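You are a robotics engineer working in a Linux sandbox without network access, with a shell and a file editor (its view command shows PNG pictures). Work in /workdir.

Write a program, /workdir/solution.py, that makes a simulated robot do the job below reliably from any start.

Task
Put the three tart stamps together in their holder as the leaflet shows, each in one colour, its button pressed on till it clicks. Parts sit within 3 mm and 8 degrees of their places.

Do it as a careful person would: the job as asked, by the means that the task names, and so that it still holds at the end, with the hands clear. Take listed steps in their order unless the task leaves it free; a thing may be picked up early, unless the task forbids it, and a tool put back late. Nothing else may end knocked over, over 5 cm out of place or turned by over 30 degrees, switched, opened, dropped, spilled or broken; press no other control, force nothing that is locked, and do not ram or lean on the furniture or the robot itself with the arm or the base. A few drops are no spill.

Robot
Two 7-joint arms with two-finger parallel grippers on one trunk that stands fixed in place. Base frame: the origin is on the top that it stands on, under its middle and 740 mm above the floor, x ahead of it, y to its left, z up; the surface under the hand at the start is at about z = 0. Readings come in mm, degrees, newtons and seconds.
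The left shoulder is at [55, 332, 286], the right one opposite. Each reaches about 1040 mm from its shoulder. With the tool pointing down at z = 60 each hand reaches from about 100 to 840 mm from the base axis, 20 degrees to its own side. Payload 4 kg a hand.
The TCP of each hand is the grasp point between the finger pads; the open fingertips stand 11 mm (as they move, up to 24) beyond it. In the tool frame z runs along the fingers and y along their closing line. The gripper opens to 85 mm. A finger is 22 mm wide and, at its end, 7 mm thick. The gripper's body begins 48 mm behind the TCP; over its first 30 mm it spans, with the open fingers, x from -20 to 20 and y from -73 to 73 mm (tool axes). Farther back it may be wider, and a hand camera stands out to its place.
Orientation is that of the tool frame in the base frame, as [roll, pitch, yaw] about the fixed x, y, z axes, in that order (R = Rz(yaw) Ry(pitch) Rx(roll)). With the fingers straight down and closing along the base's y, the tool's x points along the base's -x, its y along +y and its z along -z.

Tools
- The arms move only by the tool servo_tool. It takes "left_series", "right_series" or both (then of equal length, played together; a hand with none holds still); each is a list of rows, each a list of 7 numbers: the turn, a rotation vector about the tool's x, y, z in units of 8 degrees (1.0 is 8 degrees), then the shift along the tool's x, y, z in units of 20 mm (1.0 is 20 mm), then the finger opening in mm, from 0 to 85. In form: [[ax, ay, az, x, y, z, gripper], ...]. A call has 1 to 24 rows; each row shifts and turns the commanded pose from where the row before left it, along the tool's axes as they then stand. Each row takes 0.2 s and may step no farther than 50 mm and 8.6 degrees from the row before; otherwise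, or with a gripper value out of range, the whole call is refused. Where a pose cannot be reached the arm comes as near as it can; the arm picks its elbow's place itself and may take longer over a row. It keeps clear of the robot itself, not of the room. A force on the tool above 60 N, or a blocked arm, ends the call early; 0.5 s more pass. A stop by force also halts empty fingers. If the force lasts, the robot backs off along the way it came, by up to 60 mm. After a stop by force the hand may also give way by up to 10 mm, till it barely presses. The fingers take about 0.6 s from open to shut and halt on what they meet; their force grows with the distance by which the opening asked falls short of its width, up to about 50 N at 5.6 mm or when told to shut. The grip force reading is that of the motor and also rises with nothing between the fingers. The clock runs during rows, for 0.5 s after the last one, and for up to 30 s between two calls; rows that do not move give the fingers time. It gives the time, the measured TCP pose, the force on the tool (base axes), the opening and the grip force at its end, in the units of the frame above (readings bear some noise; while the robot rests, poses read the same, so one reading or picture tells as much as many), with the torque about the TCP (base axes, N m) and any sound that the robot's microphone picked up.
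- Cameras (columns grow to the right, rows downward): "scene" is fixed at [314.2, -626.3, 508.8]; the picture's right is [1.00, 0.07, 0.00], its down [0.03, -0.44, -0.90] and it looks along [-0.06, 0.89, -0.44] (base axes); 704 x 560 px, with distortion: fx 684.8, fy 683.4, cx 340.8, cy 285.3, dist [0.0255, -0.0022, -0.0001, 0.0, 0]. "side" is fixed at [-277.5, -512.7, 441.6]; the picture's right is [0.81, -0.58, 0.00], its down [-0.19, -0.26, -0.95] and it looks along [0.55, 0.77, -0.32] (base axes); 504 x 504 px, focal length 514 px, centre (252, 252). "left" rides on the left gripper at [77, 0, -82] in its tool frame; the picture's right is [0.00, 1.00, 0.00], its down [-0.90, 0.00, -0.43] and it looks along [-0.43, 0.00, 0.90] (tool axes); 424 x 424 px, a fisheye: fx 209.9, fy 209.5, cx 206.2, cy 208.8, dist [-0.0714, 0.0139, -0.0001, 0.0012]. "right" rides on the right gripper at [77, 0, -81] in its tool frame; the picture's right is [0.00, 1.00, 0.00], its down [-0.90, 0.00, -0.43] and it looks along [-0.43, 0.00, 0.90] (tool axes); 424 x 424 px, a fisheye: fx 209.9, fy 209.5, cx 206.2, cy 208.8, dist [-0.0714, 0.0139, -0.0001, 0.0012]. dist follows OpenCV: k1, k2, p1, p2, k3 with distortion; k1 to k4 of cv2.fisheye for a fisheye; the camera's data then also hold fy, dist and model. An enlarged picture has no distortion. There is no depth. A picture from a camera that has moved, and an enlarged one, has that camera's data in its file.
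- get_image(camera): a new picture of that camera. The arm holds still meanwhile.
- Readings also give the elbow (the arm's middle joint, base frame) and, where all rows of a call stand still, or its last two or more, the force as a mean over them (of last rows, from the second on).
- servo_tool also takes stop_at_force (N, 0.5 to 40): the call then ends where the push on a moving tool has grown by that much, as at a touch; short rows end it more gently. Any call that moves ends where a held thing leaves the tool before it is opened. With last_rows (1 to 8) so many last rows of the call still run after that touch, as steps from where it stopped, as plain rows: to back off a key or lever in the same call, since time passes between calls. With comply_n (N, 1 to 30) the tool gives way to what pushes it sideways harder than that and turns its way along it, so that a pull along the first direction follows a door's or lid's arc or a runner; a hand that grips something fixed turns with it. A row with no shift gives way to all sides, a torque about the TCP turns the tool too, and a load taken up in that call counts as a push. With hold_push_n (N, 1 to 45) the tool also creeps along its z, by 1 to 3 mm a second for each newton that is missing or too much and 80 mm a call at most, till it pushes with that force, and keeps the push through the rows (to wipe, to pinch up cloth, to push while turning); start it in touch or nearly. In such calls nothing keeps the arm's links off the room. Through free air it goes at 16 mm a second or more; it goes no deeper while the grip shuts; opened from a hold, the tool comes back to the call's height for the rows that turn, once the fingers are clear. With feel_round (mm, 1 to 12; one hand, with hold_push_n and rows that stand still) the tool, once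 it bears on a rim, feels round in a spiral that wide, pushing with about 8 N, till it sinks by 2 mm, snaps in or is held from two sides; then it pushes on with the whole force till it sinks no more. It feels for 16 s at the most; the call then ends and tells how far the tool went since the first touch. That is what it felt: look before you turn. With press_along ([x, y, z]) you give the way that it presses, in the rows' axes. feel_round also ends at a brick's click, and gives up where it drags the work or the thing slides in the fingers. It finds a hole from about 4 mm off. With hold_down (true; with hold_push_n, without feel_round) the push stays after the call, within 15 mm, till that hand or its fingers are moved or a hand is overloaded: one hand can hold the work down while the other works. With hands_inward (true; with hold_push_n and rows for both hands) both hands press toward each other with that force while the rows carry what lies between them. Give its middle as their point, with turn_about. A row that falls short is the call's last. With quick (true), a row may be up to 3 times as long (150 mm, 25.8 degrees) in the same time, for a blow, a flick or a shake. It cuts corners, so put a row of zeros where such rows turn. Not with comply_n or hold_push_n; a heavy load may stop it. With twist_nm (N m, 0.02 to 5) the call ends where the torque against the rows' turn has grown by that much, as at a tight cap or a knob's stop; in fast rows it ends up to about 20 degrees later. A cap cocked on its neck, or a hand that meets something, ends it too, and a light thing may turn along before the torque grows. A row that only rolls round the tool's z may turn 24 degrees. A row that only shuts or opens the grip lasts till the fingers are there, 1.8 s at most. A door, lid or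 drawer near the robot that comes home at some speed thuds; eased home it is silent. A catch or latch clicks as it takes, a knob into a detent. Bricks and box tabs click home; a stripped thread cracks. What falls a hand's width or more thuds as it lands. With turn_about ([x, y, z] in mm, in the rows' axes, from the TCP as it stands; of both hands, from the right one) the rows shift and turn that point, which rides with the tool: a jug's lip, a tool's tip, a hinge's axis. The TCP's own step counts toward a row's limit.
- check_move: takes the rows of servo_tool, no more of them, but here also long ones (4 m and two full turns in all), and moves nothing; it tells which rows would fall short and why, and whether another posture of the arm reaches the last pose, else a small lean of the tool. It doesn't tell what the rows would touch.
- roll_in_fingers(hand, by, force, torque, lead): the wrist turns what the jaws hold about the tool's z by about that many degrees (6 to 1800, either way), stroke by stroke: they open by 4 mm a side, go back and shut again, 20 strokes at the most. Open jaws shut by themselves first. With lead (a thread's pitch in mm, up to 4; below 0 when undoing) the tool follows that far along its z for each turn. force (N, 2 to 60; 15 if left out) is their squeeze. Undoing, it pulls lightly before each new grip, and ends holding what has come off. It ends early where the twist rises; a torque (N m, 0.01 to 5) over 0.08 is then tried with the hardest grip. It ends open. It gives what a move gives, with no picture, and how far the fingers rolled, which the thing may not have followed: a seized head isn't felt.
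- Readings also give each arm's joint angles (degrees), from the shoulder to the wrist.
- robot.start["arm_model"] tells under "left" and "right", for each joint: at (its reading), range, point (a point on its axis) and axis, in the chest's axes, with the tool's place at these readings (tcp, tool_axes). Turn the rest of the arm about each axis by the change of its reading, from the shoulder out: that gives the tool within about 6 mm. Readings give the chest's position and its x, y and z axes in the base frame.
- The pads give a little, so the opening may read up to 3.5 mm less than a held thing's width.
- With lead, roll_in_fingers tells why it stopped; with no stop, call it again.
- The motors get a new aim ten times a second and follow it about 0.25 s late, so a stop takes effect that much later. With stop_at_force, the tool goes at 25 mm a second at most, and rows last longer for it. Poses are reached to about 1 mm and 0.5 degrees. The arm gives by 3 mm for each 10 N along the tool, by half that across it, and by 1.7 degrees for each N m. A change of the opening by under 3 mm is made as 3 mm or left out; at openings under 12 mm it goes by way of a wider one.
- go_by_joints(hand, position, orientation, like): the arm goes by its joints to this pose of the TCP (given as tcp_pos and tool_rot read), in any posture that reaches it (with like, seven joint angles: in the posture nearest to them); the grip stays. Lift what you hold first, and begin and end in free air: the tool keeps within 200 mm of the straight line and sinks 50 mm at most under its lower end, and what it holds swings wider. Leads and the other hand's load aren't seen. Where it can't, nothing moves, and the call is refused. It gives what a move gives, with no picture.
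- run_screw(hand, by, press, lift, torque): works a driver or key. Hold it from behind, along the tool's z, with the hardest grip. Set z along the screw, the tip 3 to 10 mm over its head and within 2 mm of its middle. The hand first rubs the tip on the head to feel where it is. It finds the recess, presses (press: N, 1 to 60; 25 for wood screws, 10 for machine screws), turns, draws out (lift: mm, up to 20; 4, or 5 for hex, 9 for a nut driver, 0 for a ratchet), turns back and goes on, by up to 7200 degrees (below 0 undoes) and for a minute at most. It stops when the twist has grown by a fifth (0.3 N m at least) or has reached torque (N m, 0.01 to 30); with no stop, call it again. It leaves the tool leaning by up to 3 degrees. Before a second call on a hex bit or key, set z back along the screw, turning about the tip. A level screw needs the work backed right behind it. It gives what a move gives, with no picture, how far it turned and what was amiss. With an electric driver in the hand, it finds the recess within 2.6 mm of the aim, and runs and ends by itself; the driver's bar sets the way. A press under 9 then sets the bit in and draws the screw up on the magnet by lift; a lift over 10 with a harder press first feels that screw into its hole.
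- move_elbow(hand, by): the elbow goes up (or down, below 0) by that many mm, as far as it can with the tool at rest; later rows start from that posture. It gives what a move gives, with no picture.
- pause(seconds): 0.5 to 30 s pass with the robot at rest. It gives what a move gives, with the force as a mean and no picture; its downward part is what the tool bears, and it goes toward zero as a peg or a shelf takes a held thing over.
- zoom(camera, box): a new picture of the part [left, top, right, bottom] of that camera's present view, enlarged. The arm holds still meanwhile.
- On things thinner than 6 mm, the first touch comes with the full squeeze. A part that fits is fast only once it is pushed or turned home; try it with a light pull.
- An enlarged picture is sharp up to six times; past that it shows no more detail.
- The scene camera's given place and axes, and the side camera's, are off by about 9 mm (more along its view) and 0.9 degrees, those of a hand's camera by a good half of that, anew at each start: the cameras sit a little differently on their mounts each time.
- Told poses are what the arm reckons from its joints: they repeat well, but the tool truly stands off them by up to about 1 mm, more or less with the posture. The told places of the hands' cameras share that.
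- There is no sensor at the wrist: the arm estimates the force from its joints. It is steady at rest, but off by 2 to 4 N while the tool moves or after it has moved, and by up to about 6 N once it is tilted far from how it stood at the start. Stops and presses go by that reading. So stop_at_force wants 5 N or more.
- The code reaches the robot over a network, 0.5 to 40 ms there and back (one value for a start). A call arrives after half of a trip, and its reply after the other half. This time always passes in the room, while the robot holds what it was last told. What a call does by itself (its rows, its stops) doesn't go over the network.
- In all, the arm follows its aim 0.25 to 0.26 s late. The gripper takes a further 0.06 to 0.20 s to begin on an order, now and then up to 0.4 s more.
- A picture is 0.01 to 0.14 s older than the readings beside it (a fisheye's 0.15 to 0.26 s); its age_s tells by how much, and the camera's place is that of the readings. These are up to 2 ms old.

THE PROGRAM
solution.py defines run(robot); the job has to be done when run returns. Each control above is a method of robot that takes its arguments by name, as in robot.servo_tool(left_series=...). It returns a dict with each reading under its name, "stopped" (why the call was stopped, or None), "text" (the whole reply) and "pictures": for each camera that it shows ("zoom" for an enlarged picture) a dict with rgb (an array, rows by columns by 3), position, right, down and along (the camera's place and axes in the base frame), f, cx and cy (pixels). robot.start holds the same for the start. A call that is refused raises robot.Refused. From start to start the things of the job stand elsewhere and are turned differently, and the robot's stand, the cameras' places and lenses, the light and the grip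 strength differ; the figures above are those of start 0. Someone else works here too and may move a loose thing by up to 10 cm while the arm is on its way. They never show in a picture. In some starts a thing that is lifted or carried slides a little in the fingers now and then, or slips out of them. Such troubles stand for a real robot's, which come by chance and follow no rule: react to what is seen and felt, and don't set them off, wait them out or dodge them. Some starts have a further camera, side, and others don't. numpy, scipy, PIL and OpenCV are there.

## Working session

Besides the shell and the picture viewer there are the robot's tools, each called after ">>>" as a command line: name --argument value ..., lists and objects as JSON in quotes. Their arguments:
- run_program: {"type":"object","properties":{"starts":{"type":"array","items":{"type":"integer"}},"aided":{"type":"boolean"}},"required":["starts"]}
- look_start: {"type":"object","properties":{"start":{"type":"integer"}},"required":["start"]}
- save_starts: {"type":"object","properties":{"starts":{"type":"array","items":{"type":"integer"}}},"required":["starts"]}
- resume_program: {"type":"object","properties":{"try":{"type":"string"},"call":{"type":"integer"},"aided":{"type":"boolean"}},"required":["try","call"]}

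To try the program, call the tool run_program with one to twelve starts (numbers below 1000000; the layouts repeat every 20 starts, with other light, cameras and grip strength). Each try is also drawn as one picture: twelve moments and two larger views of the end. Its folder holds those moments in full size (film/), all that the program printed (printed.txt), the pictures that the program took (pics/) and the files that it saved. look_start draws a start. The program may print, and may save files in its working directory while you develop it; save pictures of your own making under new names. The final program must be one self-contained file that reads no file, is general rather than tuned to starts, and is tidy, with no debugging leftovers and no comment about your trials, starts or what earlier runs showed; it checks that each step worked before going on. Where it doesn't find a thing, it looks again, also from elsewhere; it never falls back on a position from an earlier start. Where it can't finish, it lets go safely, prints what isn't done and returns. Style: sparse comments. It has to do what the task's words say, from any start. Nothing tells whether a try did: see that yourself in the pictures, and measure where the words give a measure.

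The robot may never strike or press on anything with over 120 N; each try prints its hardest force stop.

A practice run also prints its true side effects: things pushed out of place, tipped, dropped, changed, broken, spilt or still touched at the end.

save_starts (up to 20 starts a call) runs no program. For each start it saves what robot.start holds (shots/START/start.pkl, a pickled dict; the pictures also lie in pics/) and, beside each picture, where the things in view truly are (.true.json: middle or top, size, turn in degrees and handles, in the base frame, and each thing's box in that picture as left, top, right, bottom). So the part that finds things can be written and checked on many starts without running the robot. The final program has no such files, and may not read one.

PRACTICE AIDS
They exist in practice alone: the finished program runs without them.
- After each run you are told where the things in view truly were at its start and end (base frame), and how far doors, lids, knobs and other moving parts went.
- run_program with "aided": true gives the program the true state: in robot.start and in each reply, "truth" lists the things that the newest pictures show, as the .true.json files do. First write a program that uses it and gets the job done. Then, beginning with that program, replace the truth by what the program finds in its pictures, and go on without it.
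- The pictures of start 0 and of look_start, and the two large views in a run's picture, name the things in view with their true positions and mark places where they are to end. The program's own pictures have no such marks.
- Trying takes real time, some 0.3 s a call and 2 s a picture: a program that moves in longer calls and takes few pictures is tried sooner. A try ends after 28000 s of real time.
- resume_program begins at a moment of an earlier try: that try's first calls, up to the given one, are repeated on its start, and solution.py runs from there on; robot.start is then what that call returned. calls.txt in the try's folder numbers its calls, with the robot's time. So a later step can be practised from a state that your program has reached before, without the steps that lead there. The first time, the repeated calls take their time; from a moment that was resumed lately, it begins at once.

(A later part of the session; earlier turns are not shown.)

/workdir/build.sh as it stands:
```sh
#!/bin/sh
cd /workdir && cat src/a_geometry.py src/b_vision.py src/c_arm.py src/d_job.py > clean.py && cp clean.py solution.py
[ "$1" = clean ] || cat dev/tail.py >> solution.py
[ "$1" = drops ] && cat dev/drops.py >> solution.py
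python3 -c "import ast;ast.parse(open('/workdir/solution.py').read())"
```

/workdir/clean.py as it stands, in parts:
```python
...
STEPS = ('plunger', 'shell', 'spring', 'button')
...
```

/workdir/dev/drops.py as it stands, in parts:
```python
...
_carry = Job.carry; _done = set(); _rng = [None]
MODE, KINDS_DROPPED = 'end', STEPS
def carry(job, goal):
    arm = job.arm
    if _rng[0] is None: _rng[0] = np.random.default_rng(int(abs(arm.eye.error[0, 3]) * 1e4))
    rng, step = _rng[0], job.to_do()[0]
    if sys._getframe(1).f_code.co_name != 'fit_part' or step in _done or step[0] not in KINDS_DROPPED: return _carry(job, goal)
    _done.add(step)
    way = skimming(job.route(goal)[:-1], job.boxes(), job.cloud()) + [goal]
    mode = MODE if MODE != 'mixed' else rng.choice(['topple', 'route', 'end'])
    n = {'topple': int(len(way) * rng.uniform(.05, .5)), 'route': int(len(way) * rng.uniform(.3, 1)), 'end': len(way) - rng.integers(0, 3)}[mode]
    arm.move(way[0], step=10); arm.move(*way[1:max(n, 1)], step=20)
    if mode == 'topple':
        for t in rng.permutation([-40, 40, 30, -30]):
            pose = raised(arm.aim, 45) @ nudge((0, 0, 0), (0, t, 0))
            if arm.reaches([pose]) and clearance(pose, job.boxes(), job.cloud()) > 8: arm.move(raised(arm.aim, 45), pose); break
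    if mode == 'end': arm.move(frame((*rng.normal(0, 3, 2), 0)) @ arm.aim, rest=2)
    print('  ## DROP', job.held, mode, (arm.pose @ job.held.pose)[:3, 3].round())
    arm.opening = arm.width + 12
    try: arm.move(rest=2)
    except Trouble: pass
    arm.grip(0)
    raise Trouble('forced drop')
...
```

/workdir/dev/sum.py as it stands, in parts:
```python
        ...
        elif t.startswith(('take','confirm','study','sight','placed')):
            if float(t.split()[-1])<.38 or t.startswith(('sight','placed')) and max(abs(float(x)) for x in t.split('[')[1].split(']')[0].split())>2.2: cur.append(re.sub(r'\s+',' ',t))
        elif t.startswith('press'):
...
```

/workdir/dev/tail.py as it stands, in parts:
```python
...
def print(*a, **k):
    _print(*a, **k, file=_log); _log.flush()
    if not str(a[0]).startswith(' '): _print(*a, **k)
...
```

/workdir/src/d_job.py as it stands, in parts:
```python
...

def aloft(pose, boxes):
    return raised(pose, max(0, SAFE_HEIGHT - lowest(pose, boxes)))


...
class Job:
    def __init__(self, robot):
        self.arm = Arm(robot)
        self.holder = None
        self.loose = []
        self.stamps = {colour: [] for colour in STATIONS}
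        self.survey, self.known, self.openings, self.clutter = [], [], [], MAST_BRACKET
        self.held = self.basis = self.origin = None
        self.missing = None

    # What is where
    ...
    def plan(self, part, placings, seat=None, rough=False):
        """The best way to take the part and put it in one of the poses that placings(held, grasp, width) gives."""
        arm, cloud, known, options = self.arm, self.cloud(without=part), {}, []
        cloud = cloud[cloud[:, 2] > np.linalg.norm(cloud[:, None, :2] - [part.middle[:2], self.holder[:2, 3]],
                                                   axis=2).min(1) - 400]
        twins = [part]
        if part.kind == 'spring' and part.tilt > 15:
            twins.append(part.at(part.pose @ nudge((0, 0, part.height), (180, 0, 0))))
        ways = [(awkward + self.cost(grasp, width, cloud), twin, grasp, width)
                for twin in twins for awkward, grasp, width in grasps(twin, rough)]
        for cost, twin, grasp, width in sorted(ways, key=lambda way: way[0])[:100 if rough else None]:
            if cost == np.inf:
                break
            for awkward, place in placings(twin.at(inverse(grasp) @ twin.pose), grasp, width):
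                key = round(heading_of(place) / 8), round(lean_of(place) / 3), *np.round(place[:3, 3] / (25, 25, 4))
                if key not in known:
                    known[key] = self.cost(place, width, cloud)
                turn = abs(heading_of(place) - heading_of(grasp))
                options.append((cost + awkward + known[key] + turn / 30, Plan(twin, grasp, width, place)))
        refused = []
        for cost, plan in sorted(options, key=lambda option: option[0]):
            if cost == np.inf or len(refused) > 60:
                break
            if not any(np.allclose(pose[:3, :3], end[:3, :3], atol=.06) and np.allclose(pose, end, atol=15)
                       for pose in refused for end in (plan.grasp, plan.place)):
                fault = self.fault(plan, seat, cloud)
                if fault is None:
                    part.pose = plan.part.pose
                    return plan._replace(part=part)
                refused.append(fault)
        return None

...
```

>>> run_program --starts '[80,81,82,83,84,85,86,87,88,89,92,95]' --aided true

```text
start 80: the program ran to its end; ended at 593 s after 487 calls; force stops 0; side effects: none; picture: runs/024_start80/film.png
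truly, at the start (base frame, mm): yellow stamp plunger middle [226.0, 303.0, 34.0], turned -106.0 degrees; yellow stamp shell middle [151.0, 51.0, 17.0], turned 164.0 degrees; stamp spring middle [419.0, 256.0, 11.0], turned 87.0 degrees; green stamp plunger middle [319.0, 389.0, 34.0], turned 167.0 degrees; green stamp shell middle [330.0, -63.0, 17.0], turned -92.0 degrees; stamp spring middle [80.0, 60.0, 11.0], turned 15.0 degrees; orange stamp plunger middle [326.0, 109.0, 34.0], turned 176.0 degrees; orange stamp shell middle [402.0, -106.0, 17.0], turned -37.0 degrees; stamp spring middle [113.0, 132.0, 11.0], turned -28.0 degrees; yellow stamp button middle [159.0, 260.0, 10.0], turned 113.0 degrees; green stamp button middle [338.0, 196.0, 10.0], turned -6.0 degrees; orange stamp button middle [335.0, 53.0, 10.0], turned 125.0 degrees; tart stamp leaflet middle [560.0, 87.0, 133.0], turned -92.0 degrees; brass thumb nut middle [320.0, -147.0, 9.0], turned -90.0 degrees; bearing block middle [230.0, -154.0, 15.0], turned -90.0 degrees; brass thumb nut middle [320.0, -205.0, 9.0], turned -90.0 degrees
truly, at the end (base frame, mm): yellow stamp plunger middle [250.0, 213.0, 46.0], turned -106.0 degrees; yellow stamp shell middle [250.0, 213.0, 33.0], turned 164.0 degrees; stamp spring middle [249.0, 68.0, 61.0], turned 167.0 degrees; green stamp plunger middle [250.0, 140.0, 46.0], turned 180.0 degrees; green stamp shell middle [250.0, 140.0, 33.0], turned -90.0 degrees; stamp spring middle [250.0, 141.0, 61.0], turned 15.0 degrees; orange stamp plunger middle [250.0, 68.0, 46.0], turned 150.0 degrees; orange stamp shell middle [249.0, 68.0, 33.0], turned -90.0 degrees; stamp spring middle [250.0, 213.0, 61.0], turned -29.0 degrees; yellow stamp button middle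 [250.0, 213.0, 83.0], turned 112.0 degrees; green stamp button middle [250.0, 140.0, 83.0], turned -6.0 degrees; orange stamp button middle [250.0, 68.0, 83.0], turned 125.0 degrees; bearing block middle [230.0, -154.0, 15.0], turned -90.0 degrees; brass thumb nut middle [320.0, -147.0, 9.0], turned -90.0 degrees; tart stamp leaflet middle [560.0, 87.0, 133.0], turned -92.0 degrees
All three stamps are put together.
real s 638 calls 487 shots 98

start 81: the program ran to its end; ended at 607 s after 492 calls; force stops 0; side effects: none; picture: runs/024_start81/film.png
truly, at the start (base frame, mm): yellow stamp plunger middle [282.0, 296.0, 34.0], turned 87.0 degrees; yellow stamp shell middle [461.0, -37.0, 17.0], turned -173.0 degrees; stamp spring middle [266.0, 370.0, 11.0], turned 0.0 degrees; green stamp plunger middle [188.0, 298.0, 34.0], turned 77.0 degrees; green stamp shell middle [423.0, 101.0, 17.0], turned -121.0 degrees; stamp spring middle [485.0, 32.0, 11.0], turned -67.0 degrees; orange stamp plunger middle [200.0, 180.0, 34.0], turned -50.0 degrees; orange stamp shell middle [376.0, -31.0, 17.0], turned 125.0 degrees; stamp spring middle [138.0, 104.0, 11.0], turned -161.0 degrees; yellow stamp button middle [176.0, 94.0, 10.0], turned 1.0 degrees; green stamp button middle [424.0, 189.0, 10.0], turned 87.0 degrees; orange stamp button middle [332.0, 415.0, 10.0], turned -2.0 degrees; tart stamp leaflet middle [611.0, 52.0, 133.0], turned -89.0 degrees; brass thumb nut middle [370.0, -147.0, 9.0], turned -90.0 degrees; bearing block middle [280.0, -154.0, 15.0], turned -90.0 degrees; brass thumb nut middle [370.0, -205.0, 9.0], turned -90.0 degrees
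truly, at the end (base frame, mm): yellow stamp plunger middle [301.0, 212.0, 46.0], turned 88.0 degrees; yellow stamp shell middle [301.0, 213.0, 33.0], turned 148.0 degrees; stamp spring middle [300.0, 68.0, 61.0], turned -38.0 degrees; green stamp plunger middle [300.0, 140.0, 46.0], turned 90.0 degrees; green stamp shell middle [300.0, 141.0, 33.0], turned -90.0 degrees; stamp spring middle [300.0, 141.0, 61.0], turned 34.0 degrees; orange stamp plunger middle [300.0, 68.0, 46.0], turned -30.0 degrees; orange stamp shell middle [300.0, 68.0, 33.0], turned 149.0 degrees; stamp spring middle [301.0, 213.0, 61.0], turned -162.0 degrees; yellow stamp button middle [301.0, 212.0, 83.0], turned 2.0 degrees; green stamp button middle [300.0, 140.0, 83.0], turned 88.0 degrees; orange stamp button middle [300.0, 68.0, 83.0], turned 39.0 degrees; bearing block middle [280.0, -154.0, 15.0], turned -90.0 degrees
Trouble: the orange plunger is not where it was
All three stamps are put together.
real s 638 calls 492 shots 104

start 82: the program ran to its end; ended at 558 s after 496 calls; force stops 0; side effects: none; picture: runs/024_start82/film.png
truly, at the start (base frame, mm): yellow stamp plunger middle [283.0, 379.0, 34.0], turned 110.0 degrees; yellow stamp shell middle [503.0, -67.0, 17.0], turned -140.0 degrees; stamp spring middle [365.0, 204.0, 11.0], turned -129.0 degrees; green stamp plunger middle [352.0, 337.0, 34.0], turned -165.0 degrees; green stamp shell middle [345.0, -40.0, 17.0], turned 120.0 degrees; stamp spring middle [443.0, 201.0, 11.0], turned 151.0 degrees; orange stamp plunger middle [180.0, 143.0, 34.0], turned 7.0 degrees; orange stamp shell middle [129.0, 64.0, 17.0], turned -55.0 degrees; stamp spring middle [270.0, -22.0, 11.0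], turned -175.0 degrees; yellow stamp button middle [390.0, 150.0, 10.0], turned -33.0 degrees; green stamp button middle [450.0, 251.0, 10.0], turned 117.0 degrees; orange stamp button middle [206.0, 39.0, 10.0], turned -63.0 degrees; tart stamp leaflet middle [607.0, 255.0, 133.0], turned -92.0 degrees; brass thumb nut middle [370.0, -147.0, 9.0], turned -90.0 degrees; bearing block middle [280.0, -154.0, 15.0], turned -90.0 degrees; brass thumb nut middle [370.0, -205.0, 9.0], turned -90.0 degrees
truly, at the end (base frame, mm): yellow stamp plunger middle [300.0, 213.0, 46.0], turned 113.0 degrees; yellow stamp shell middle [300.0, 213.0, 33.0], turned -141.0 degrees; stamp spring middle [300.0, 213.0, 61.0], turned -110.0 degrees; green stamp plunger middle [300.0, 140.0, 46.0], turned -180.0 degrees; green stamp shell middle [299.0, 140.0, 33.0], turned 90.0 degrees; stamp spring middle [299.0, 140.0, 61.0], turned 131.0 degrees; orange stamp plunger middle [300.0, 68.0, 46.0], turned 30.0 degrees; orange stamp shell middle [299.0, 68.0, 33.0], turned -30.0 degrees; stamp spring middle [299.0, 68.0, 61.0], turned 165.0 degrees; yellow stamp button middle [300.0, 213.0, 83.0], turned -33.0 degrees; green stamp button middle [300.0, 140.0, 83.0], turned 118.0 degrees; orange stamp button middle [300.0, 68.0, 83.0], turned -64.0 degrees; bearing block middle [280.0, -154.0, 15.0], turned -90.0 degrees
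All three stamps are put together.
real s 608 calls 496 shots 96

start 83: the program ran to its end; ended at 589 s after 484 calls; force stops 0; side effects: none; picture: runs/024_start83/film.png
truly, at the start (base frame, mm): yellow stamp plunger middle [155.0, 231.0, 34.0], turned -123.0 degrees; yellow stamp shell middle [197.0, 95.0, 17.0], turned -36.0 degrees; stamp spring middle [345.0, 64.0, 11.0], turned -21.0 degrees; green stamp plunger middle [396.0, 150.0, 34.0], turned 143.0 degrees; green stamp shell middle [409.0, 61.0, 17.0], turned 65.0 degrees; stamp spring middle [383.0, 230.0, 11.0], turned -19.0 degrees; orange stamp plunger middle [379.0, 361.0, 34.0], turned 117.0 degrees; orange stamp shell middle [173.0, -113.0, 17.0], turned 60.0 degrees; stamp spring middle [212.0, 28.0, 11.0], turned -157.0 degrees; yellow stamp button middle [453.0, -109.0, 10.0], turned -109.0 degrees; green stamp button middle [235.0, 232.0, 10.0], turned 130.0 degrees; orange stamp button middle [434.0, -23.0, 10.0], turned -63.0 degrees; tart stamp leaflet middle [619.0, 90.0, 133.0], turned -90.0 degrees; brass thumb nut middle [370.0, -197.0, 9.0], turned -90.0 degrees; bearing block middle [280.0, -204.0, 15.0], turned -90.0 degrees; brass thumb nut middle [370.0, -255.0, 9.0], turned -90.0 degrees
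truly, at the end (base frame, mm): yellow stamp plunger middle [300.0, 162.0, 46.0], turned -123.0 degrees; yellow stamp shell middle [300.0, 162.0, 33.0], turned -36.0 degrees; stamp spring middle [300.0, 162.0, 61.0], turned -20.0 degrees; green stamp plunger middle [300.0, 90.0, 46.0], turned 180.0 degrees; green stamp shell middle [300.0, 91.0, 33.0], turned 180.0 degrees; stamp spring middle [300.0, 19.0, 61.0], turned -19.0 degrees; orange stamp plunger middle [300.0, 18.0, 46.0], turned 150.0 degrees; orange stamp shell middle [300.0, 19.0, 33.0], turned 89.0 degrees; stamp spring middle [300.0, 90.0, 61.0], turned 164.0 degrees; yellow stamp button middle [300.0, 162.0, 83.0], turned -68.0 degrees; green stamp button middle [300.0, 90.0, 83.0], turned 128.0 degrees; orange stamp button middle [300.0, 18.0, 83.0], turned -64.0 degrees
All three stamps are put together.
real s 643 calls 484 shots 99

start 84: the program ran to its end; ended at 673 s after 549 calls; force stops 0; side effects: none; picture: runs/024_start84/film.png
truly, at the start (base frame, mm): yellow stamp plunger middle [393.0, 351.0, 34.0], turned -115.0 degrees; yellow stamp shell middle [288.0, 16.0, 17.0], turned -21.0 degrees; stamp spring middle [249.0, 370.0, 11.0], turned 13.0 degrees; green stamp plunger middle [184.0, 371.0, 34.0], turned 163.0 degrees; green stamp shell middle [193.0, 115.0, 17.0], turned -179.0 degrees; stamp spring middle [242.0, 215.0, 11.0], turned -118.0 degrees; orange stamp plunger middle [141.0, 194.0, 34.0], turned 136.0 degrees; orange stamp shell middle [464.0, 61.0, 17.0], turned -90.0 degrees; stamp spring middle [371.0, 270.0, 11.0], turned 2.0 degrees; yellow stamp button middle [350.0, -36.0, 10.0], turned 151.0 degrees; green stamp button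 middle [412.0, 260.0, 10.0], turned -77.0 degrees; orange stamp button middle [475.0, -20.0, 10.0], turned -36.0 degrees; brass thumb nut middle [370.0, -97.0, 9.0], turned -90.0 degrees; bearing block middle [280.0, -104.0, 15.0], turned -90.0 degrees; brass thumb nut middle [370.0, -155.0, 9.0], turned -90.0 degrees; bearing block middle [280.0, -156.0, 15.0], turned -90.0 degrees
truly, at the end (base frame, mm): yellow stamp plunger middle [300.0, 263.0, 46.0], turned -113.0 degrees; yellow stamp shell middle [301.0, 263.0, 33.0], turned -22.0 degrees; stamp spring middle [301.0, 118.0, 61.0], turned -26.0 degrees; green stamp plunger middle [300.0, 190.0, 46.0], turned 180.0 degrees; green stamp shell middle [300.0, 191.0, 33.0], turned 180.0 degrees; stamp spring middle [300.0, 263.0, 61.0], turned -58.0 degrees; orange stamp plunger middle [300.0, 118.0, 46.0], turned 150.0 degrees; orange stamp shell middle [301.0, 118.0, 33.0], turned -150.0 degrees; stamp spring middle [301.0, 190.0, 61.0], turned 64.0 degrees; yellow stamp button middle [300.0, 263.0, 83.0], turned 150.0 degrees; green stamp button middle [300.0, 190.0, 83.0], turned -77.0 degrees; orange stamp button middle [300.0, 118.0, 83.0], turned -17.0 degrees; bearing block middle [280.0, -104.0, 15.0], turned -90.0 degrees; brass thumb nut middle [370.0, -97.0, 9.0], turned -90.0 degrees; bearing block middle [280.0, -156.0, 15.0], turned -90.0 degrees
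Trouble: the orange shell is not where it was
All three stamps are put together.
real s 691 calls 549 shots 106

start 85: the program ran to its end; ended at 713 s after 704 calls; force stops 0; side effects: none; picture: runs/024_start85/film.png
truly, at the start (base frame, mm): yellow stamp plunger middle [413.0, 393.0, 34.0], turned -7.0 degrees; yellow stamp shell middle [527.0, -108.0, 17.0], turned -88.0 degrees; stamp spring middle [374.0, 210.0, 11.0], turned -160.0 degrees; green stamp plunger middle [172.0, 213.0, 34.0], turned -125.0 degrees; green stamp shell middle [196.0, 34.0, 17.0], turned -30.0 degrees; stamp spring middle [467.0, 94.0, 11.0], turned -80.0 degrees; orange stamp plunger middle [396.0, 322.0, 34.0], turned 23.0 degrees; orange stamp shell middle [386.0, -23.0, 17.0], turned -148.0 degrees; stamp spring middle [398.0, 50.0, 11.0], turned -106.0 degrees; yellow stamp button middle [439.0, 201.0, 10.0], turned -80.0 degrees; green stamp button middle [454.0, 330.0, 10.0], turned -77.0 degrees; orange stamp button middle [401.0, 148.0, 10.0], turned 86.0 degrees; tart stamp leaflet middle [614.0, 175.0, 133.0], turned -87.0 degrees; brass thumb nut middle [370.0, -147.0, 9.0], turned -90.0 degrees; bearing block middle [280.0, -154.0, 15.0], turned -90.0 degrees; brass thumb nut middle [370.0, -205.0, 9.0], turned -90.0 degrees
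truly, at the end (base frame, mm): yellow stamp plunger middle [300.0, 212.0, 46.0], turned 31.0 degrees; yellow stamp shell middle [299.0, 213.0, 33.0], turned -36.0 degrees; stamp spring middle [299.0, 213.0, 61.0], turned -140.0 degrees; green stamp plunger middle [300.0, 140.0, 46.0], turned -90.0 degrees; green stamp shell middle [299.0, 140.0, 33.0], turned 0.0 degrees; stamp spring middle [300.0, 67.0, 61.0], turned 19.0 degrees; orange stamp plunger middle [300.0, 67.0, 46.0], turned -30.0 degrees; orange stamp shell middle [300.0, 68.0, 33.0], turned -150.0 degrees; stamp spring middle [299.0, 141.0, 61.0], turned -106.0 degrees; yellow stamp button middle [300.0, 212.0, 83.0], turned -81.0 degrees; green stamp button middle [300.0, 140.0, 83.0], turned -96.0 degrees; orange stamp button middle [300.0, 67.0, 83.0], turned 86.0 degrees; bearing block middle [280.0, -154.0, 15.0], turned -90.0 degrees
Trouble: the yellow shell is not where it was
All three stamps are put together.
real s 751 calls 704 shots 113

start 86: the program ran to its end; ended at 607 s after 484 calls; force stops 0; side effects: none; picture: runs/024_start86/film.png
truly, at the start (base frame, mm): yellow stamp plunger middle [298.0, 17.0, 34.0], turned -15.0 degrees; yellow stamp shell middle [461.0, 263.0, 17.0], turned -147.0 degrees; stamp spring middle [381.0, 96.0, 11.0], turned 166.0 degrees; green stamp plunger middle [293.0, 444.0, 34.0], turned 116.0 degrees; green stamp shell middle [427.0, 71.0, 17.0], turned 92.0 degrees; stamp spring middle [393.0, 227.0, 11.0], turned -82.0 degrees; orange stamp plunger middle [202.0, 244.0, 34.0], turned -35.0 degrees; orange stamp shell middle [157.0, 163.0, 17.0], turned -151.0 degrees; stamp spring middle [487.0, 182.0, 11.0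], turned 47.0 degrees; yellow stamp button middle [88.0, 116.0, 10.0], turned 34.0 degrees; green stamp button middle [436.0, -14.0, 10.0], turned -38.0 degrees; orange stamp button middle [385.0, 333.0, 10.0], turned -27.0 degrees; brass thumb nut middle [370.0, -97.0, 9.0], turned -90.0 degrees; bearing block middle [280.0, -104.0, 15.0], turned -90.0 degrees; tart stamp leaflet middle [617.0, 187.0, 133.0], turned -89.0 degrees; brass thumb nut middle [370.0, -155.0, 9.0], turned -90.0 degrees
truly, at the end (base frame, mm): yellow stamp plunger middle [300.0, 262.0, 46.0], turned -16.0 degrees; yellow stamp shell middle [300.0, 263.0, 33.0], turned -166.0 degrees; stamp spring middle [300.0, 190.0, 61.0], turned 166.0 degrees; green stamp plunger middle [300.0, 190.0, 46.0], turned -180.0 degrees; green stamp shell middle [300.0, 190.0, 33.0], turned 90.0 degrees; stamp spring middle [300.0, 263.0, 61.0], turned -62.0 degrees; orange stamp plunger middle [300.0, 118.0, 46.0], turned -30.0 degrees; orange stamp shell middle [300.0, 119.0, 33.0], turned -150.0 degrees; stamp spring middle [300.0, 119.0, 61.0], turned 127.0 degrees; yellow stamp button middle [300.0, 262.0, 83.0], turned 33.0 degrees; green stamp button middle [300.0, 190.0, 83.0], turned -37.0 degrees; orange stamp button middle [300.0, 118.0, 83.0], turned -7.0 degrees; bearing block middle [280.0, -104.0, 15.0], turned -90.0 degrees; brass thumb nut middle [370.0, -97.0, 9.0], turned -90.0 degrees; bearing block middle [280.0, -156.0, 15.0], turned -90.0 degrees
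All three stamps are put together.
real s 626 calls 484 shots 98

start 87: the program ran to its end; ended at 574 s after 469 calls; force stops 0; side effects: none; picture: runs/024_start87/film.png
truly, at the start (base frame, mm): yellow stamp plunger middle [212.0, 185.0, 34.0], turned 86.0 degrees; yellow stamp shell middle [383.0, 128.0, 17.0], turned 1.0 degrees; stamp spring middle [158.0, 312.0, 11.0], turned -135.0 degrees; green stamp plunger middle [312.0, 314.0, 34.0], turned 106.0 degrees; green stamp shell middle [382.0, -46.0, 17.0], turned 21.0 degrees; stamp spring middle [161.0, 194.0, 11.0], turned -12.0 degrees; orange stamp plunger middle [382.0, 246.0, 34.0], turned -61.0 degrees; orange stamp shell middle [387.0, 58.0, 17.0], turned -38.0 degrees; stamp spring middle [447.0, 67.0, 11.0], turned -100.0 degrees; yellow stamp button middle [215.0, 105.0, 10.0], turned 28.0 degrees; green stamp button middle [117.0, 130.0, 10.0], turned -102.0 degrees; orange stamp button middle [117.0, -21.0, 10.0], turned 100.0 degrees; brass thumb nut middle [370.0, -147.0, 9.0], turned -90.0 degrees; bearing block middle [280.0, -154.0, 15.0], turned -90.0 degrees; brass thumb nut middle [370.0, -205.0, 9.0], turned -90.0 degrees; bearing block middle [280.0, -206.0, 15.0], turned -90.0 degrees
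truly, at the end (base frame, mm): yellow stamp plunger middle [300.0, 211.0, 46.0], turned 89.0 degrees; yellow stamp shell middle [300.0, 212.0, 33.0], turned 0.0 degrees; stamp spring middle [299.0, 68.0, 61.0], turned -155.0 degrees; green stamp plunger middle [300.0, 139.0, 46.0], turned 90.0 degrees; green stamp shell middle [300.0, 140.0, 33.0], turned 0.0 degrees; stamp spring middle [300.0, 212.0, 61.0], turned -14.0 degrees; orange stamp plunger middle [300.0, 68.0, 46.0], turned -90.0 degrees; orange stamp shell middle [300.0, 68.0, 33.0], turned 30.0 degrees; stamp spring middle [300.0, 140.0, 61.0], turned -81.0 degrees; yellow stamp button middle [300.0, 211.0, 83.0], turned 30.0 degrees; green stamp button middle [300.0, 139.0, 83.0], turned -103.0 degrees; orange stamp button middle [300.0, 68.0, 83.0], turned 99.0 degrees; bearing block middle [280.0, -154.0, 15.0], turned -90.0 degrees
All three stamps are put together.
real s 598 calls 469 shots 98

start 88: the program ran to its end; ended at 636 s after 525 calls; force stops 0; side effects: none; picture: runs/024_start88/film.png
truly, at the start (base frame, mm): yellow stamp plunger middle [225.0, 207.0, 34.0], turned 111.0 degrees; yellow stamp shell middle [392.0, 30.0, 17.0], turned -107.0 degrees; stamp spring middle [260.0, 283.0, 11.0], turned 41.0 degrees; green stamp plunger middle [173.0, 60.0, 34.0], turned -87.0 degrees; green stamp shell middle [431.0, 106.0, 17.0], turned 169.0 degrees; stamp spring middle [383.0, 199.0, 11.0], turned 128.0 degrees; orange stamp plunger middle [136.0, 251.0, 34.0], turned 66.0 degrees; orange stamp shell middle [203.0, -34.0, 17.0], turned -179.0 degrees; stamp spring middle [335.0, 286.0, 11.0], turned 130.0 degrees; yellow stamp button middle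 [379.0, 313.0, 10.0], turned -120.0 degrees; green stamp button middle [203.0, 306.0, 10.0], turned 151.0 degrees; orange stamp button middle [322.0, 411.0, 10.0], turned -124.0 degrees; tart stamp leaflet middle [594.0, 148.0, 133.0], turned -89.0 degrees; brass thumb nut middle [370.0, -147.0, 9.0], turned -90.0 degrees; bearing block middle [280.0, -154.0, 15.0], turned -90.0 degrees; brass thumb nut middle [370.0, -205.0, 9.0], turned -90.0 degrees
truly, at the end (base frame, mm): yellow stamp plunger middle [300.0, 212.0, 46.0], turned 112.0 degrees; yellow stamp shell middle [300.0, 213.0, 33.0], turned -108.0 degrees; stamp spring middle [300.0, 140.0, 61.0], turned 39.0 degrees; green stamp plunger middle [300.0, 140.0, 46.0], turned -90.0 degrees; green stamp shell middle [300.0, 140.0, 33.0], turned 90.0 degrees; stamp spring middle [300.0, 213.0, 61.0], turned 129.0 degrees; orange stamp plunger middle [300.0, 68.0, 46.0], turned 90.0 degrees; orange stamp shell middle [301.0, 68.0, 33.0], turned -150.0 degrees; stamp spring middle [301.0, 68.0, 61.0], turned 150.0 degrees; yellow stamp button middle [300.0, 212.0, 83.0], turned -120.0 degrees; green stamp button middle [300.0, 140.0, 83.0], turned 151.0 degrees; orange stamp button middle [300.0, 68.0, 83.0], turned -105.0 degrees; bearing block middle [280.0, -154.0, 15.0], turned -90.0 degrees
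All three stamps are put together.
real s 672 calls 525 shots 100

start 89: the program ran to its end; ended at 637 s after 518 calls; force stops 0; side effects: none; picture: runs/024_start89/film.png
truly, at the start (base frame, mm): yellow stamp plunger middle [339.0, 251.0, 34.0], turned -28.0 degrees; yellow stamp shell middle [129.0, 198.0, 17.0], turned 129.0 degrees; stamp spring middle [422.0, 420.0, 11.0], turned 109.0 degrees; green stamp plunger middle [404.0, 132.0, 34.0], turned -172.0 degrees; green stamp shell middle [347.0, 58.0, 17.0], turned -68.0 degrees; stamp spring middle [378.0, 486.0, 11.0], turned 162.0 degrees; orange stamp plunger middle [343.0, 370.0, 34.0], turned 3.0 degrees; orange stamp shell middle [125.0, 118.0, 17.0], turned -2.0 degrees; stamp spring middle [432.0, 272.0, 11.0], turned 35.0 degrees; yellow stamp button middle [347.0, 154.0, 10.0], turned 170.0 degrees; green stamp button middle [143.0, 18.0, 10.0], turned -86.0 degrees; orange stamp button middle [333.0, -36.0, 10.0], turned -144.0 degrees; brass thumb nut middle [320.0, -97.0, 9.0], turned -90.0 degrees; tart stamp leaflet middle [574.0, 162.0, 133.0], turned -90.0 degrees; brass thumb nut middle [320.0, -155.0, 9.0], turned -90.0 degrees; bearing block middle [230.0, -104.0, 15.0], turned -90.0 degrees
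truly, at the end (base frame, mm): yellow stamp plunger middle [250.0, 262.0, 46.0], turned -29.0 degrees; yellow stamp shell middle [250.0, 262.0, 33.0], turned 127.0 degrees; stamp spring middle [250.0, 190.0, 61.0], turned 89.0 degrees; green stamp plunger middle [250.0, 189.0, 46.0], turned 180.0 degrees; green stamp shell middle [251.0, 189.0, 33.0], turned -90.0 degrees; stamp spring middle [250.0, 118.0, 61.0], turned -178.0 degrees; orange stamp plunger middle [250.0, 118.0, 46.0], turned -30.0 degrees; orange stamp shell middle [250.0, 118.0, 33.0], turned -30.0 degrees; stamp spring middle [250.0, 262.0, 61.0], turned 56.0 degrees; yellow stamp button middle [250.0, 262.0, 83.0], turned 169.0 degrees; green stamp button middle [250.0, 189.0, 83.0], turned -75.0 degrees; orange stamp button middle [250.0, 118.0, 83.0], turned -145.0 degrees; bearing block middle [230.0, -104.0, 15.0], turned -90.0 degrees; brass thumb nut middle [320.0, -97.0, 9.0], turned -90.0 degrees; bearing block middle [230.0, -156.0, 15.0], turned -90.0 degrees; brass thumb nut middle [320.0, -155.0, 9.0], turned -90.0 degrees
Trouble: the green button is not where it was
All three stamps are put together.
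real s 653 calls 518 shots 105

start 92: the program ran to its end; ended at 617 s after 502 calls; force stops 0; side effects: none; picture: runs/024_start92/film.png
truly, at the start (base frame, mm): yellow stamp plunger middle [271.0, 348.0, 34.0], turned -87.0 degrees; yellow stamp shell middle [175.0, 168.0, 17.0], turned 96.0 degrees; stamp spring middle [93.0, 55.0, 11.0], turned 59.0 degrees; green stamp plunger middle [451.0, 269.0, 34.0], turned -103.0 degrees; green stamp shell middle [193.0, -175.0, 17.0], turned 86.0 degrees; stamp spring middle [144.0, -1.0, 11.0], turned 44.0 degrees; orange stamp plunger middle [361.0, 253.0, 34.0], turned 77.0 degrees; orange stamp shell middle [391.0, -46.0, 17.0], turned -130.0 degrees; stamp spring middle [458.0, 80.0, 11.0], turned 86.0 degrees; yellow stamp button middle [381.0, 171.0, 10.0], turned 57.0 degrees; green stamp button middle [203.0, 251.0, 10.0], turned 157.0 degrees; orange stamp button middle [212.0, 52.0, 10.0], turned 91.0 degrees; tart stamp leaflet middle [597.0, 61.0, 133.0], turned -89.0 degrees; brass thumb nut middle [370.0, -197.0, 9.0], turned -90.0 degrees; bearing block middle [280.0, -204.0, 15.0], turned -90.0 degrees; brass thumb nut middle [370.0, -255.0, 9.0], turned -90.0 degrees
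truly, at the end (base frame, mm): yellow stamp plunger middle [299.0, 161.0, 46.0], turned -89.0 degrees; yellow stamp shell middle [299.0, 162.0, 33.0], turned 95.0 degrees; stamp spring middle [299.0, 18.0, 61.0], turned 59.0 degrees; green stamp plunger middle [301.0, 90.0, 46.0], turned 0.0 degrees; green stamp shell middle [301.0, 90.0, 33.0], turned 90.0 degrees; stamp spring middle [301.0, 90.0, 61.0], turned 43.0 degrees; orange stamp plunger middle [300.0, 18.0, 46.0], turned 90.0 degrees; orange stamp shell middle [299.0, 18.0, 33.0], turned -150.0 degrees; stamp spring middle [300.0, 162.0, 61.0], turned 105.0 degrees; yellow stamp button middle [299.0, 161.0, 83.0], turned 57.0 degrees; green stamp button middle [301.0, 90.0, 83.0], turned 156.0 degrees; orange stamp button middle [300.0, 18.0, 83.0], turned 90.0 degrees
All three stamps are put together.
real s 642 calls 502 shots 98

start 95: the program ran to its end; ended at 599 s after 493 calls; force stops 0; side effects: none; picture: runs/024_start95/film.png
truly, at the start (base frame, mm): yellow stamp plunger middle [84.0, 243.0, 34.0], turned -7.0 degrees; yellow stamp shell middle [279.0, -32.0, 17.0], turned 95.0 degrees; stamp spring middle [129.0, 218.0, 11.0], turned -92.0 degrees; green stamp plunger middle [265.0, 399.0, 34.0], turned 58.0 degrees; green stamp shell middle [310.0, 189.0, 17.0], turned 133.0 degrees; stamp spring middle [184.0, 435.0, 11.0], turned -5.0 degrees; orange stamp plunger middle [280.0, 316.0, 34.0], turned 67.0 degrees; orange stamp shell middle [63.0, 145.0, 17.0], turned 126.0 degrees; stamp spring middle [350.0, 384.0, 11.0], turned 13.0 degrees; yellow stamp button middle [314.0, 460.0, 10.0], turned 164.0 degrees; green stamp button middle [-7.0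, 246.0, 10.0], turned -148.0 degrees; orange stamp button middle [366.0, -9.0, 10.0], turned 6.0 degrees; tart stamp leaflet middle [519.0, 181.0, 133.0], turned -88.0 degrees; brass thumb nut middle [270.0, -97.0, 9.0], turned -90.0 degrees; roller bridge middle [360.0, -185.0, 12.0], turned -90.0 degrees; brass thumb nut middle [270.0, -155.0, 9.0], turned -90.0 degrees
truly, at the end (base frame, mm): yellow stamp plunger middle [200.0, 263.0, 46.0], turned -5.0 degrees; yellow stamp shell middle [200.0, 263.0, 33.0], turned 95.0 degrees; stamp spring middle [200.0, 263.0, 61.0], turned -92.0 degrees; green stamp plunger middle [200.0, 190.0, 46.0], turned 90.0 degrees; green stamp shell middle [201.0, 191.0, 33.0], turned 90.0 degrees; stamp spring middle [200.0, 119.0, 61.0], turned 16.0 degrees; orange stamp plunger middle [200.0, 119.0, 46.0], turned 90.0 degrees; orange stamp shell middle [200.0, 119.0, 33.0], turned 150.0 degrees; stamp spring middle [200.0, 191.0, 61.0], turned 13.0 degrees; yellow stamp button middle [200.0, 263.0, 83.0], turned 124.0 degrees; green stamp button middle [200.0, 190.0, 83.0], turned -149.0 degrees; orange stamp button middle [200.0, 119.0, 83.0], turned 6.0 degrees; brass thumb nut middle [270.0, -97.0, 9.0], turned -90.0 degrees; bearing block middle [180.0, -104.0, 15.0], turned -90.0 degrees; brass thumb nut middle [270.0, -155.0, 9.0], turned -90.0 degrees; tart stamp leaflet middle [519.0, 181.0, 133.0], turned -88.0 degrees
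Trouble: there is no free way for the hand
All three stamps are put together.
real s 622 calls 493 shots 98
```

```bash
cd /workdir && sed -i "s/if float(t.split()\[-1\])<.38 or/if float(t.split()[-1])<(.27 if t.startswith('study') else .38) or/; s/if all(re.match(r't-?\\\\d|snap',x)/if all(re.match(r't-?\\\\d|snap|All',x)/" dev/sum.py && python3 dev/sum.py '024*' | sed 's/,All.*together.//' | cut -c1-400; grep -n -B12 -A6 "no free way" runs/024_start95/log.txt | cut -c1-250
```

```text
# 024_start80
   gpl c74 s22 seat h105>117 l30>30 z 55 | hold [-0.27 0.03 0.18] 1.58 0.58 0.62 | t-0.1
   opl c109 s29 seat h30>4 l0>0 z 57 | truth orange button [351, -10, 10] 124 0 call 120 | hold [ 0.84 -0.04 -0.68] 1.28 0.56 0.63 | t1.0
   ok ypl:t-0.1 ysh:t0.2 gsh:t0.0 osh:t0.1 ssp:t-1.5 ssp:t22.5,t22.4,t-0.1 ssp:t-0.1 ybu:t8.2,t7.4,t1.4,28.5N gbu:t1.4,30.N obu:t6.7,t7.0,t1.2,34.1N
# 024_start81
   opl c108 s29 seat h60>79 l0>0 z 57 | truth orange plunger [230, 234, 34] -48 0 call 115 | take [198.47 180.5 ] 40.5 0.00 | Trouble: the orange plunger is not where it was | examine [229.8 233.3 34.5] 0 -84 0.92 4
   ysh c169 s44 seat h165>125 l-10>-10 z 29 | ** in hand off by [ 0.4 0.2 -4.1] tilt 1 call 187 tcp [299. 212. 103.] w 42.4 | hold [ 0.82 -0.03 -5.26] 5.82 0.72 0.73 | t0.9
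   ok ypl:t0.0 gpl:t-0.5 opl:t0.1 gsh:t0.0 osh:t0.2 ssp:t-0.2 ssp:t22.4,t0.4 ssp:t-0.1 ybu:t1.4,17.4N gbu:t1.2,31.8N obu:t2.1,23.1N
# 024_start82
   ok ypl:t-0.4 gpl:t1.8 opl:t-0.3 ysh:t-0.3 gsh:t0.0 osh:t0.3 ssp:t22.4,t-0.0 ssp:t0.1 ssp:t0.4 ybu:t1.4,25.N gbu:t1.8,23.4N obu:t1.5,19.5N
# 024_start83
   check: right hand would fall short: row 1 (row 1: the arm would meet the robot's body; short by 10.0 mm and 1.0 degrees; another posture of the arm re
   gbu c396 s83 seat h105>104 l0>0 z 28 | t7.2 | hold [-0.19 -0.02 0.21] 0.23 0.45 0.41 | t7.8 | t1.6 | snap 23.6 N
   ok ypl:t0.0 gpl:t0.1 opl:t2.7 ysh:t0.1 gsh:t0.4 osh:t-0.2 ssp:t-0.0 ssp:t22.3,t22.8,t-0.1 ssp:t0.2 ybu:t6.3,t7.4,t1.2,30.N obu:t6.6,t1.2,17.8N
# 024_start84
   osh c212 s50 seat h150>90 l-10>-10 z 29 | truth orange shell [473, 112, 17] -92 0 call 219 | take [468.22 63.36] -0.5 0.00 | Trouble: the orange shell is not where it was | examine [473. 112.6 17. ] 0 155 0.98 4
   ok ypl:t-0.3 gpl:t2.1 opl:t2.2 ysh:t0.4 gsh:t-0.2 osh:t-0.2 ssp:t22.5,t22.6,t-0.4 ssp:t22.5,t22.5,t-0.2 ssp:t22.9,t22.9,t0.1 ybu:t1.1,28.N gbu:t7.0,t7.9,t1.0,28.3N obu:t5.9,t7.4,t1.2,27.9N
# 024_start85
   gpl c72 s22 seat h60>95 l0>0 z 57 | hold [-0.05 0.02 1. ] 1.25 0.51 0.58 | t-0.5
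   ysh c213 s36 seat h0>120 l30>30 z 28 | truth yellow shell [567, -170, 17] -86 0 call 220 | take [ 526.31 -105.23] -0.1 0.00 | Trouble: the yellow shell is not where it was | examine [ 566.1 -170.1 17. ] 0 -146 0.94 4
   ysh c332 s44 seat None
   ysh c335 s44 RIGHT h-30>20 l20>20 z 28 | truth yellow shell [179, 140, 17] -36 0 call 354 | examine [178.8 140.5 17. ] 0 -141 0.96 4
   ok ypl:t-0.1 opl:t2.4 ysh:t0.2 gsh:t0.2 osh:t0.1 ssp:t0.0 ssp:t0.0 ssp:t0.2 ybu:t6.8,t1.6,21.7N gbu:t1.0,33.1N obu:t6.8,t1.6,26.3N
# 024_start86
   ysh c139 s36 seat h30>11 l30>30 z 28 | sight [ 1.22 -0.79] -0.0 0.0 | t0.3
   gbu c395 s83 seat h90>91 l10>10 z 28 | take [436.02 -15.56] 0.7 0.37 | t6.7 | t7.3 | t1.1 | snap 17.1 N
   ok ypl:t0.2 gpl:t0.4 opl:t1.1 gsh:t0.2 osh:t0.1 ssp:t0.1 ssp:t0.2 ssp:t22.8,t0.1 ybu:t6.9,t6.6,t1.1,25.4N obu:t2.7,28.N
# 024_start87
   ok ypl:t-0.1 gpl:t0.0 opl:t-0.0 ysh:t0.0 gsh:t0.1 osh:t-0.2 ssp:t-0.1 ssp:t0.1 ssp:t0.0 ybu:t6.7,t7.1,t1.0,24.N gbu:t6.2,t6.6,t0.8,19.9N obu:t1.3,20.9N
# 024_start88
   ybu c376 s76 seat h90>90 l20>20 z 29 | t6.7 | t8.2 | t1.1 | snap 26.7 N | X1
   ok ypl:t-0.4 gpl:t0.1 opl:t1.2 ysh:t29.2,t0.1 gsh:t0.2 osh:t-0.1 ssp:t22.9,t22.7,t0.0 ssp:t21.9,t0.0 ssp:t22.3,t22.3,t-0.4 gbu:t6.9,t7.2,t1.0,34.7N obu:t6.3,t0.9,31.9N
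# 024_start89
   gbu c412 s83 seat h15>16 l-10>-10 z 28 | truth green button [155, -33, 10] -86 0 call 419 | take [145.75 16.06] -0.6 0.00 | Trouble: the green button is not where it was | examine [154.9 -32.7 10.3] 0 -60 0.95 4
   ok ypl:t0.0 gpl:t0.0 opl:t0.0 ysh:t0.2 gsh:t0.2 osh:t0.1 ssp:t22.6,t-0.1 ssp:t-0.6 ssp:t-0.2 ybu:t5.7,t1.2,30.3N gbu:t0.2,22.8N obu:t1.3,25.7N
# 024_start92
   gbu c400 s83 seat h120>119 l10>10 z 28 | t7.2 | t8.1 | t6.3 | t6.9 | t8.1 | t1.2 | snap 29.9 N
   ok ypl:t0.2 gpl:t0.0 opl:t0.2 ysh:t-0.1 gsh:t0.3 osh:t0.1 ssp:t-0.1 ssp:t-0.0 ssp:t-0.2 ybu:t6.7,t7.3,t1.2,25.9N obu:t1.2,18.3N
# 024_start95
   check: right hand would fall short: row 5 (row 5: the arm would meet the other arm; short by 5.0 mm and 0.0 degrees; another posture of the arm reache
   ssp c272 s63 seat h45>44 l20>20 z 30 | t-0.4 | X1
   obu c447 s90 seat h0>120 l30>30 z 29 | Trouble: there is no free way for the hand
   ok ypl:t2.2 gpl:t0.8 opl:t-0.5 ysh:t0.2 gsh:t0.1 osh:t0.1 ssp:t-0.1 ssp:t21.9,t21.8,t-0.9 ybu:t7.5,t8.0,t0.8,19.N gbu:t1.2,25.3N obu:t1.2,30.6N
145-      press [-0.3 -0.   1. ] [-1.  -2.6  7. ] False
146-      press [-0.3  0.3  0.9] [-1.2 -4.1 12.2] False
147-      press [-0.1  0.3  0.7] [-1.5 -4.5 17. ] False
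148-      press [0.1 0.5 0.6] [-1.6 -5.4 20.6] False
149-      !! call 435 520.2 ['heard: snap']
150-      press [ 0.2 -0.  -0.5] [-1.8 -5.9 25.3] True
151-    placed [1.03 0.34] 0 0.66
152-    contorted [50, 31, 10, 118, 109, -47, -45]
153-    swing True [60, 13, 1, 71, 0, 96, 1] call 444
154-  == orange button call 447 shot 90 at [366.55  -8.9   10.25] seat heading 0 -> 120 lean 30 -> 30 z 29
155-    placed [-0.07  0.21] 0 0.85
156-    sight [0.88 0.73] -0.2 0.69
157:Trouble: there is no free way for the hand
158-  == orange button call 453 shot 91 at [366.55  -8.9   10.25] seat heading 150 -> 150 lean -10 -> -10 z 28
159-    placed [-0.44 -0.18] 0 0.77
160-    sight [0.48 0.33] -0.2 0.76
161-    confirm [366.43  -8.88  10.25] -0.5 0.82
162-    take [366.61  -9.06] 0.9 0.52
163-    settle [-0.21  0.1   0.12] call 468
```

```bash
cd /workdir && for f in runs/02[234]*/log.txt; do awk -v f=$(basename $(dirname $f)) '/==/{k=$2" "$3} /touch/{ if (k ~ /plunger/ && $3>1.5) {print f, k, $0; getline; print "      ", $0} }' $f; done | cut -c1-150; grep -h -A0 "touch" runs/02[234]*/log.txt | awk '$3<4.5 && $3>-3' | sed 's/.*\] \[//; s/\]//' | awk '{s+=$3; n++} END {print s/n, n}'; python3 - <<'E'
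import glob,re,collections,numpy as np
C=collections.defaultdict(list)
for f in glob.glob('/workdir/runs/02[234]*/log.txt'):
    last=None
    for l in open(f):
        t=l.strip()
        if t.startswith('=='): k=t.split()[2]
        if t.startswith('touch'): last=t
        if t.startswith('placed') and last:
            w=tuple(float(x) for x in last.split('[')[1].split(']')[0].split()); C[k].append(w); last=None
for k,v in C.items(): print(k,collections.Counter(v).most_common(7))
E
```

```text
023_start63 orange plunger     touch True 2.4 [0. 0.] [0.08 0.  ] [-1.   1.4  0.3]
           placed [-0.29  0.  ] 0.4 0.61
023_start75 green plunger     touch True 2.2 [0. 0.] [-0.32 -0.36] [-0.8  2.1  0.5]
           placed [ 0.51 -0.16] 0.4 0.44
024_start82 green plunger     touch True 1.81 [0. 0.] [0.12 0.12] [ 1.8  1.5 -1.5]
           placed [-0.61 -0.07] 0.2 0.65
024_start83 orange plunger     touch True 2.69 [0. 0.] [-0.14  0.5 ] [ 1.5 -0.5  0.9]
           placed [ 0.18 -0.17] 0.5 0.59
024_start84 green plunger     touch True 2.13 [0. 0.] [-0.03  0.44] [0.3 0.1 1.3]
           placed [0.36 0.1 ] 0.3 0.47
024_start84 orange plunger     touch True 2.2 [0. 0.] [0.07 0.63] [-1.3 -3.   0.8]
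           placed [-0.43 -0.58] 0.1 0.62
024_start85 orange plunger     touch True 2.43 [0. 0.] [0.69 0.07] [ 1.  -0.1  1.6]
           placed [-0.11 -0.44] 0.2 0.71
024_start95 yellow plunger     touch True 2.18 [0. 0.] [-0.13  0.15] [-0.7  0.   0.4]
           placed [ 0.7  -1.11] 0.8 0.57
4.09936 311
plunger [((0.0, 0.0), 78)]
shell [((0.0, 0.0), 76), ((1.2, 0.0), 2)]
spring [((0.0, 0.0), 50), ((-0.6, -1.0), 15), ((1.2, 0.0), 10), ((-1.2, -0.0), 2), ((-0.6, 1.0), 1)]
button [((0.0, 0.0), 41), ((-0.6, -1.0), 26), ((1.2, 0.0), 8), ((-1.2, -0.0), 2)]
```

```bash
cd /workdir && python3 - <<'E'
p='src/d_job.py'; s=open(p).read()
s=s.replace('''def aloft(pose, boxes):''','''def similar(pose, other):
    return np.allclose(pose[:3, :3], other[:3, :3], atol=.06) and np.allclose(pose, other, atol=15)


def aloft(pose, boxes):''')
s=s.replace('''            if not any(np.allclose(pose[:3, :3], end[:3, :3], atol=.06) and np.allclose(pose, end, atol=15)
                       for pose in refused for end in (plan.grasp, plan.place)):
''','''            if not any(similar(pose, end) for pose in refused for end in (plan.grasp, plan.place)):
''')
s=s.replace('''                    part.pose = plan.part.pose
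''','''                    part.pose = plan.part.pose
                    self.tried.append(plan.grasp)
''')
s=s.replace('''        for cost, twin, grasp, width in sorted(ways, key=lambda way: way[0])[:100 if rough else None]:
            if cost == np.inf:
                break
''','''        for cost, twin, grasp, width in sorted(ways, key=lambda way: way[0])[:100 if rough else None]:
            if cost == np.inf:
                break
            cost += 15 * sum(similar(grasp, earlier) for earlier in self.tried)
''')
s=s.replace('''        self.held = self.basis = self.origin = None
        self.missing = None
''','''        self.held = self.basis = self.origin = self.missing = None
        self.tried = []
''')
open(p,'w').write(s)
p='dev/drops.py'; s=open(p).read()
s=s.replace("MODE, KINDS_DROPPED = 'end', STEPS","MODE, KINDS_DROPPED = 'mixed', STEPS")
s=s.replace("    _done.add(step)\n","    _done.add(step)\n    if rng.random() < .5: return _carry(job, goal)\n")
open(p,'w').write(s)
E
./build.sh drops
```

```text
(no output)
```

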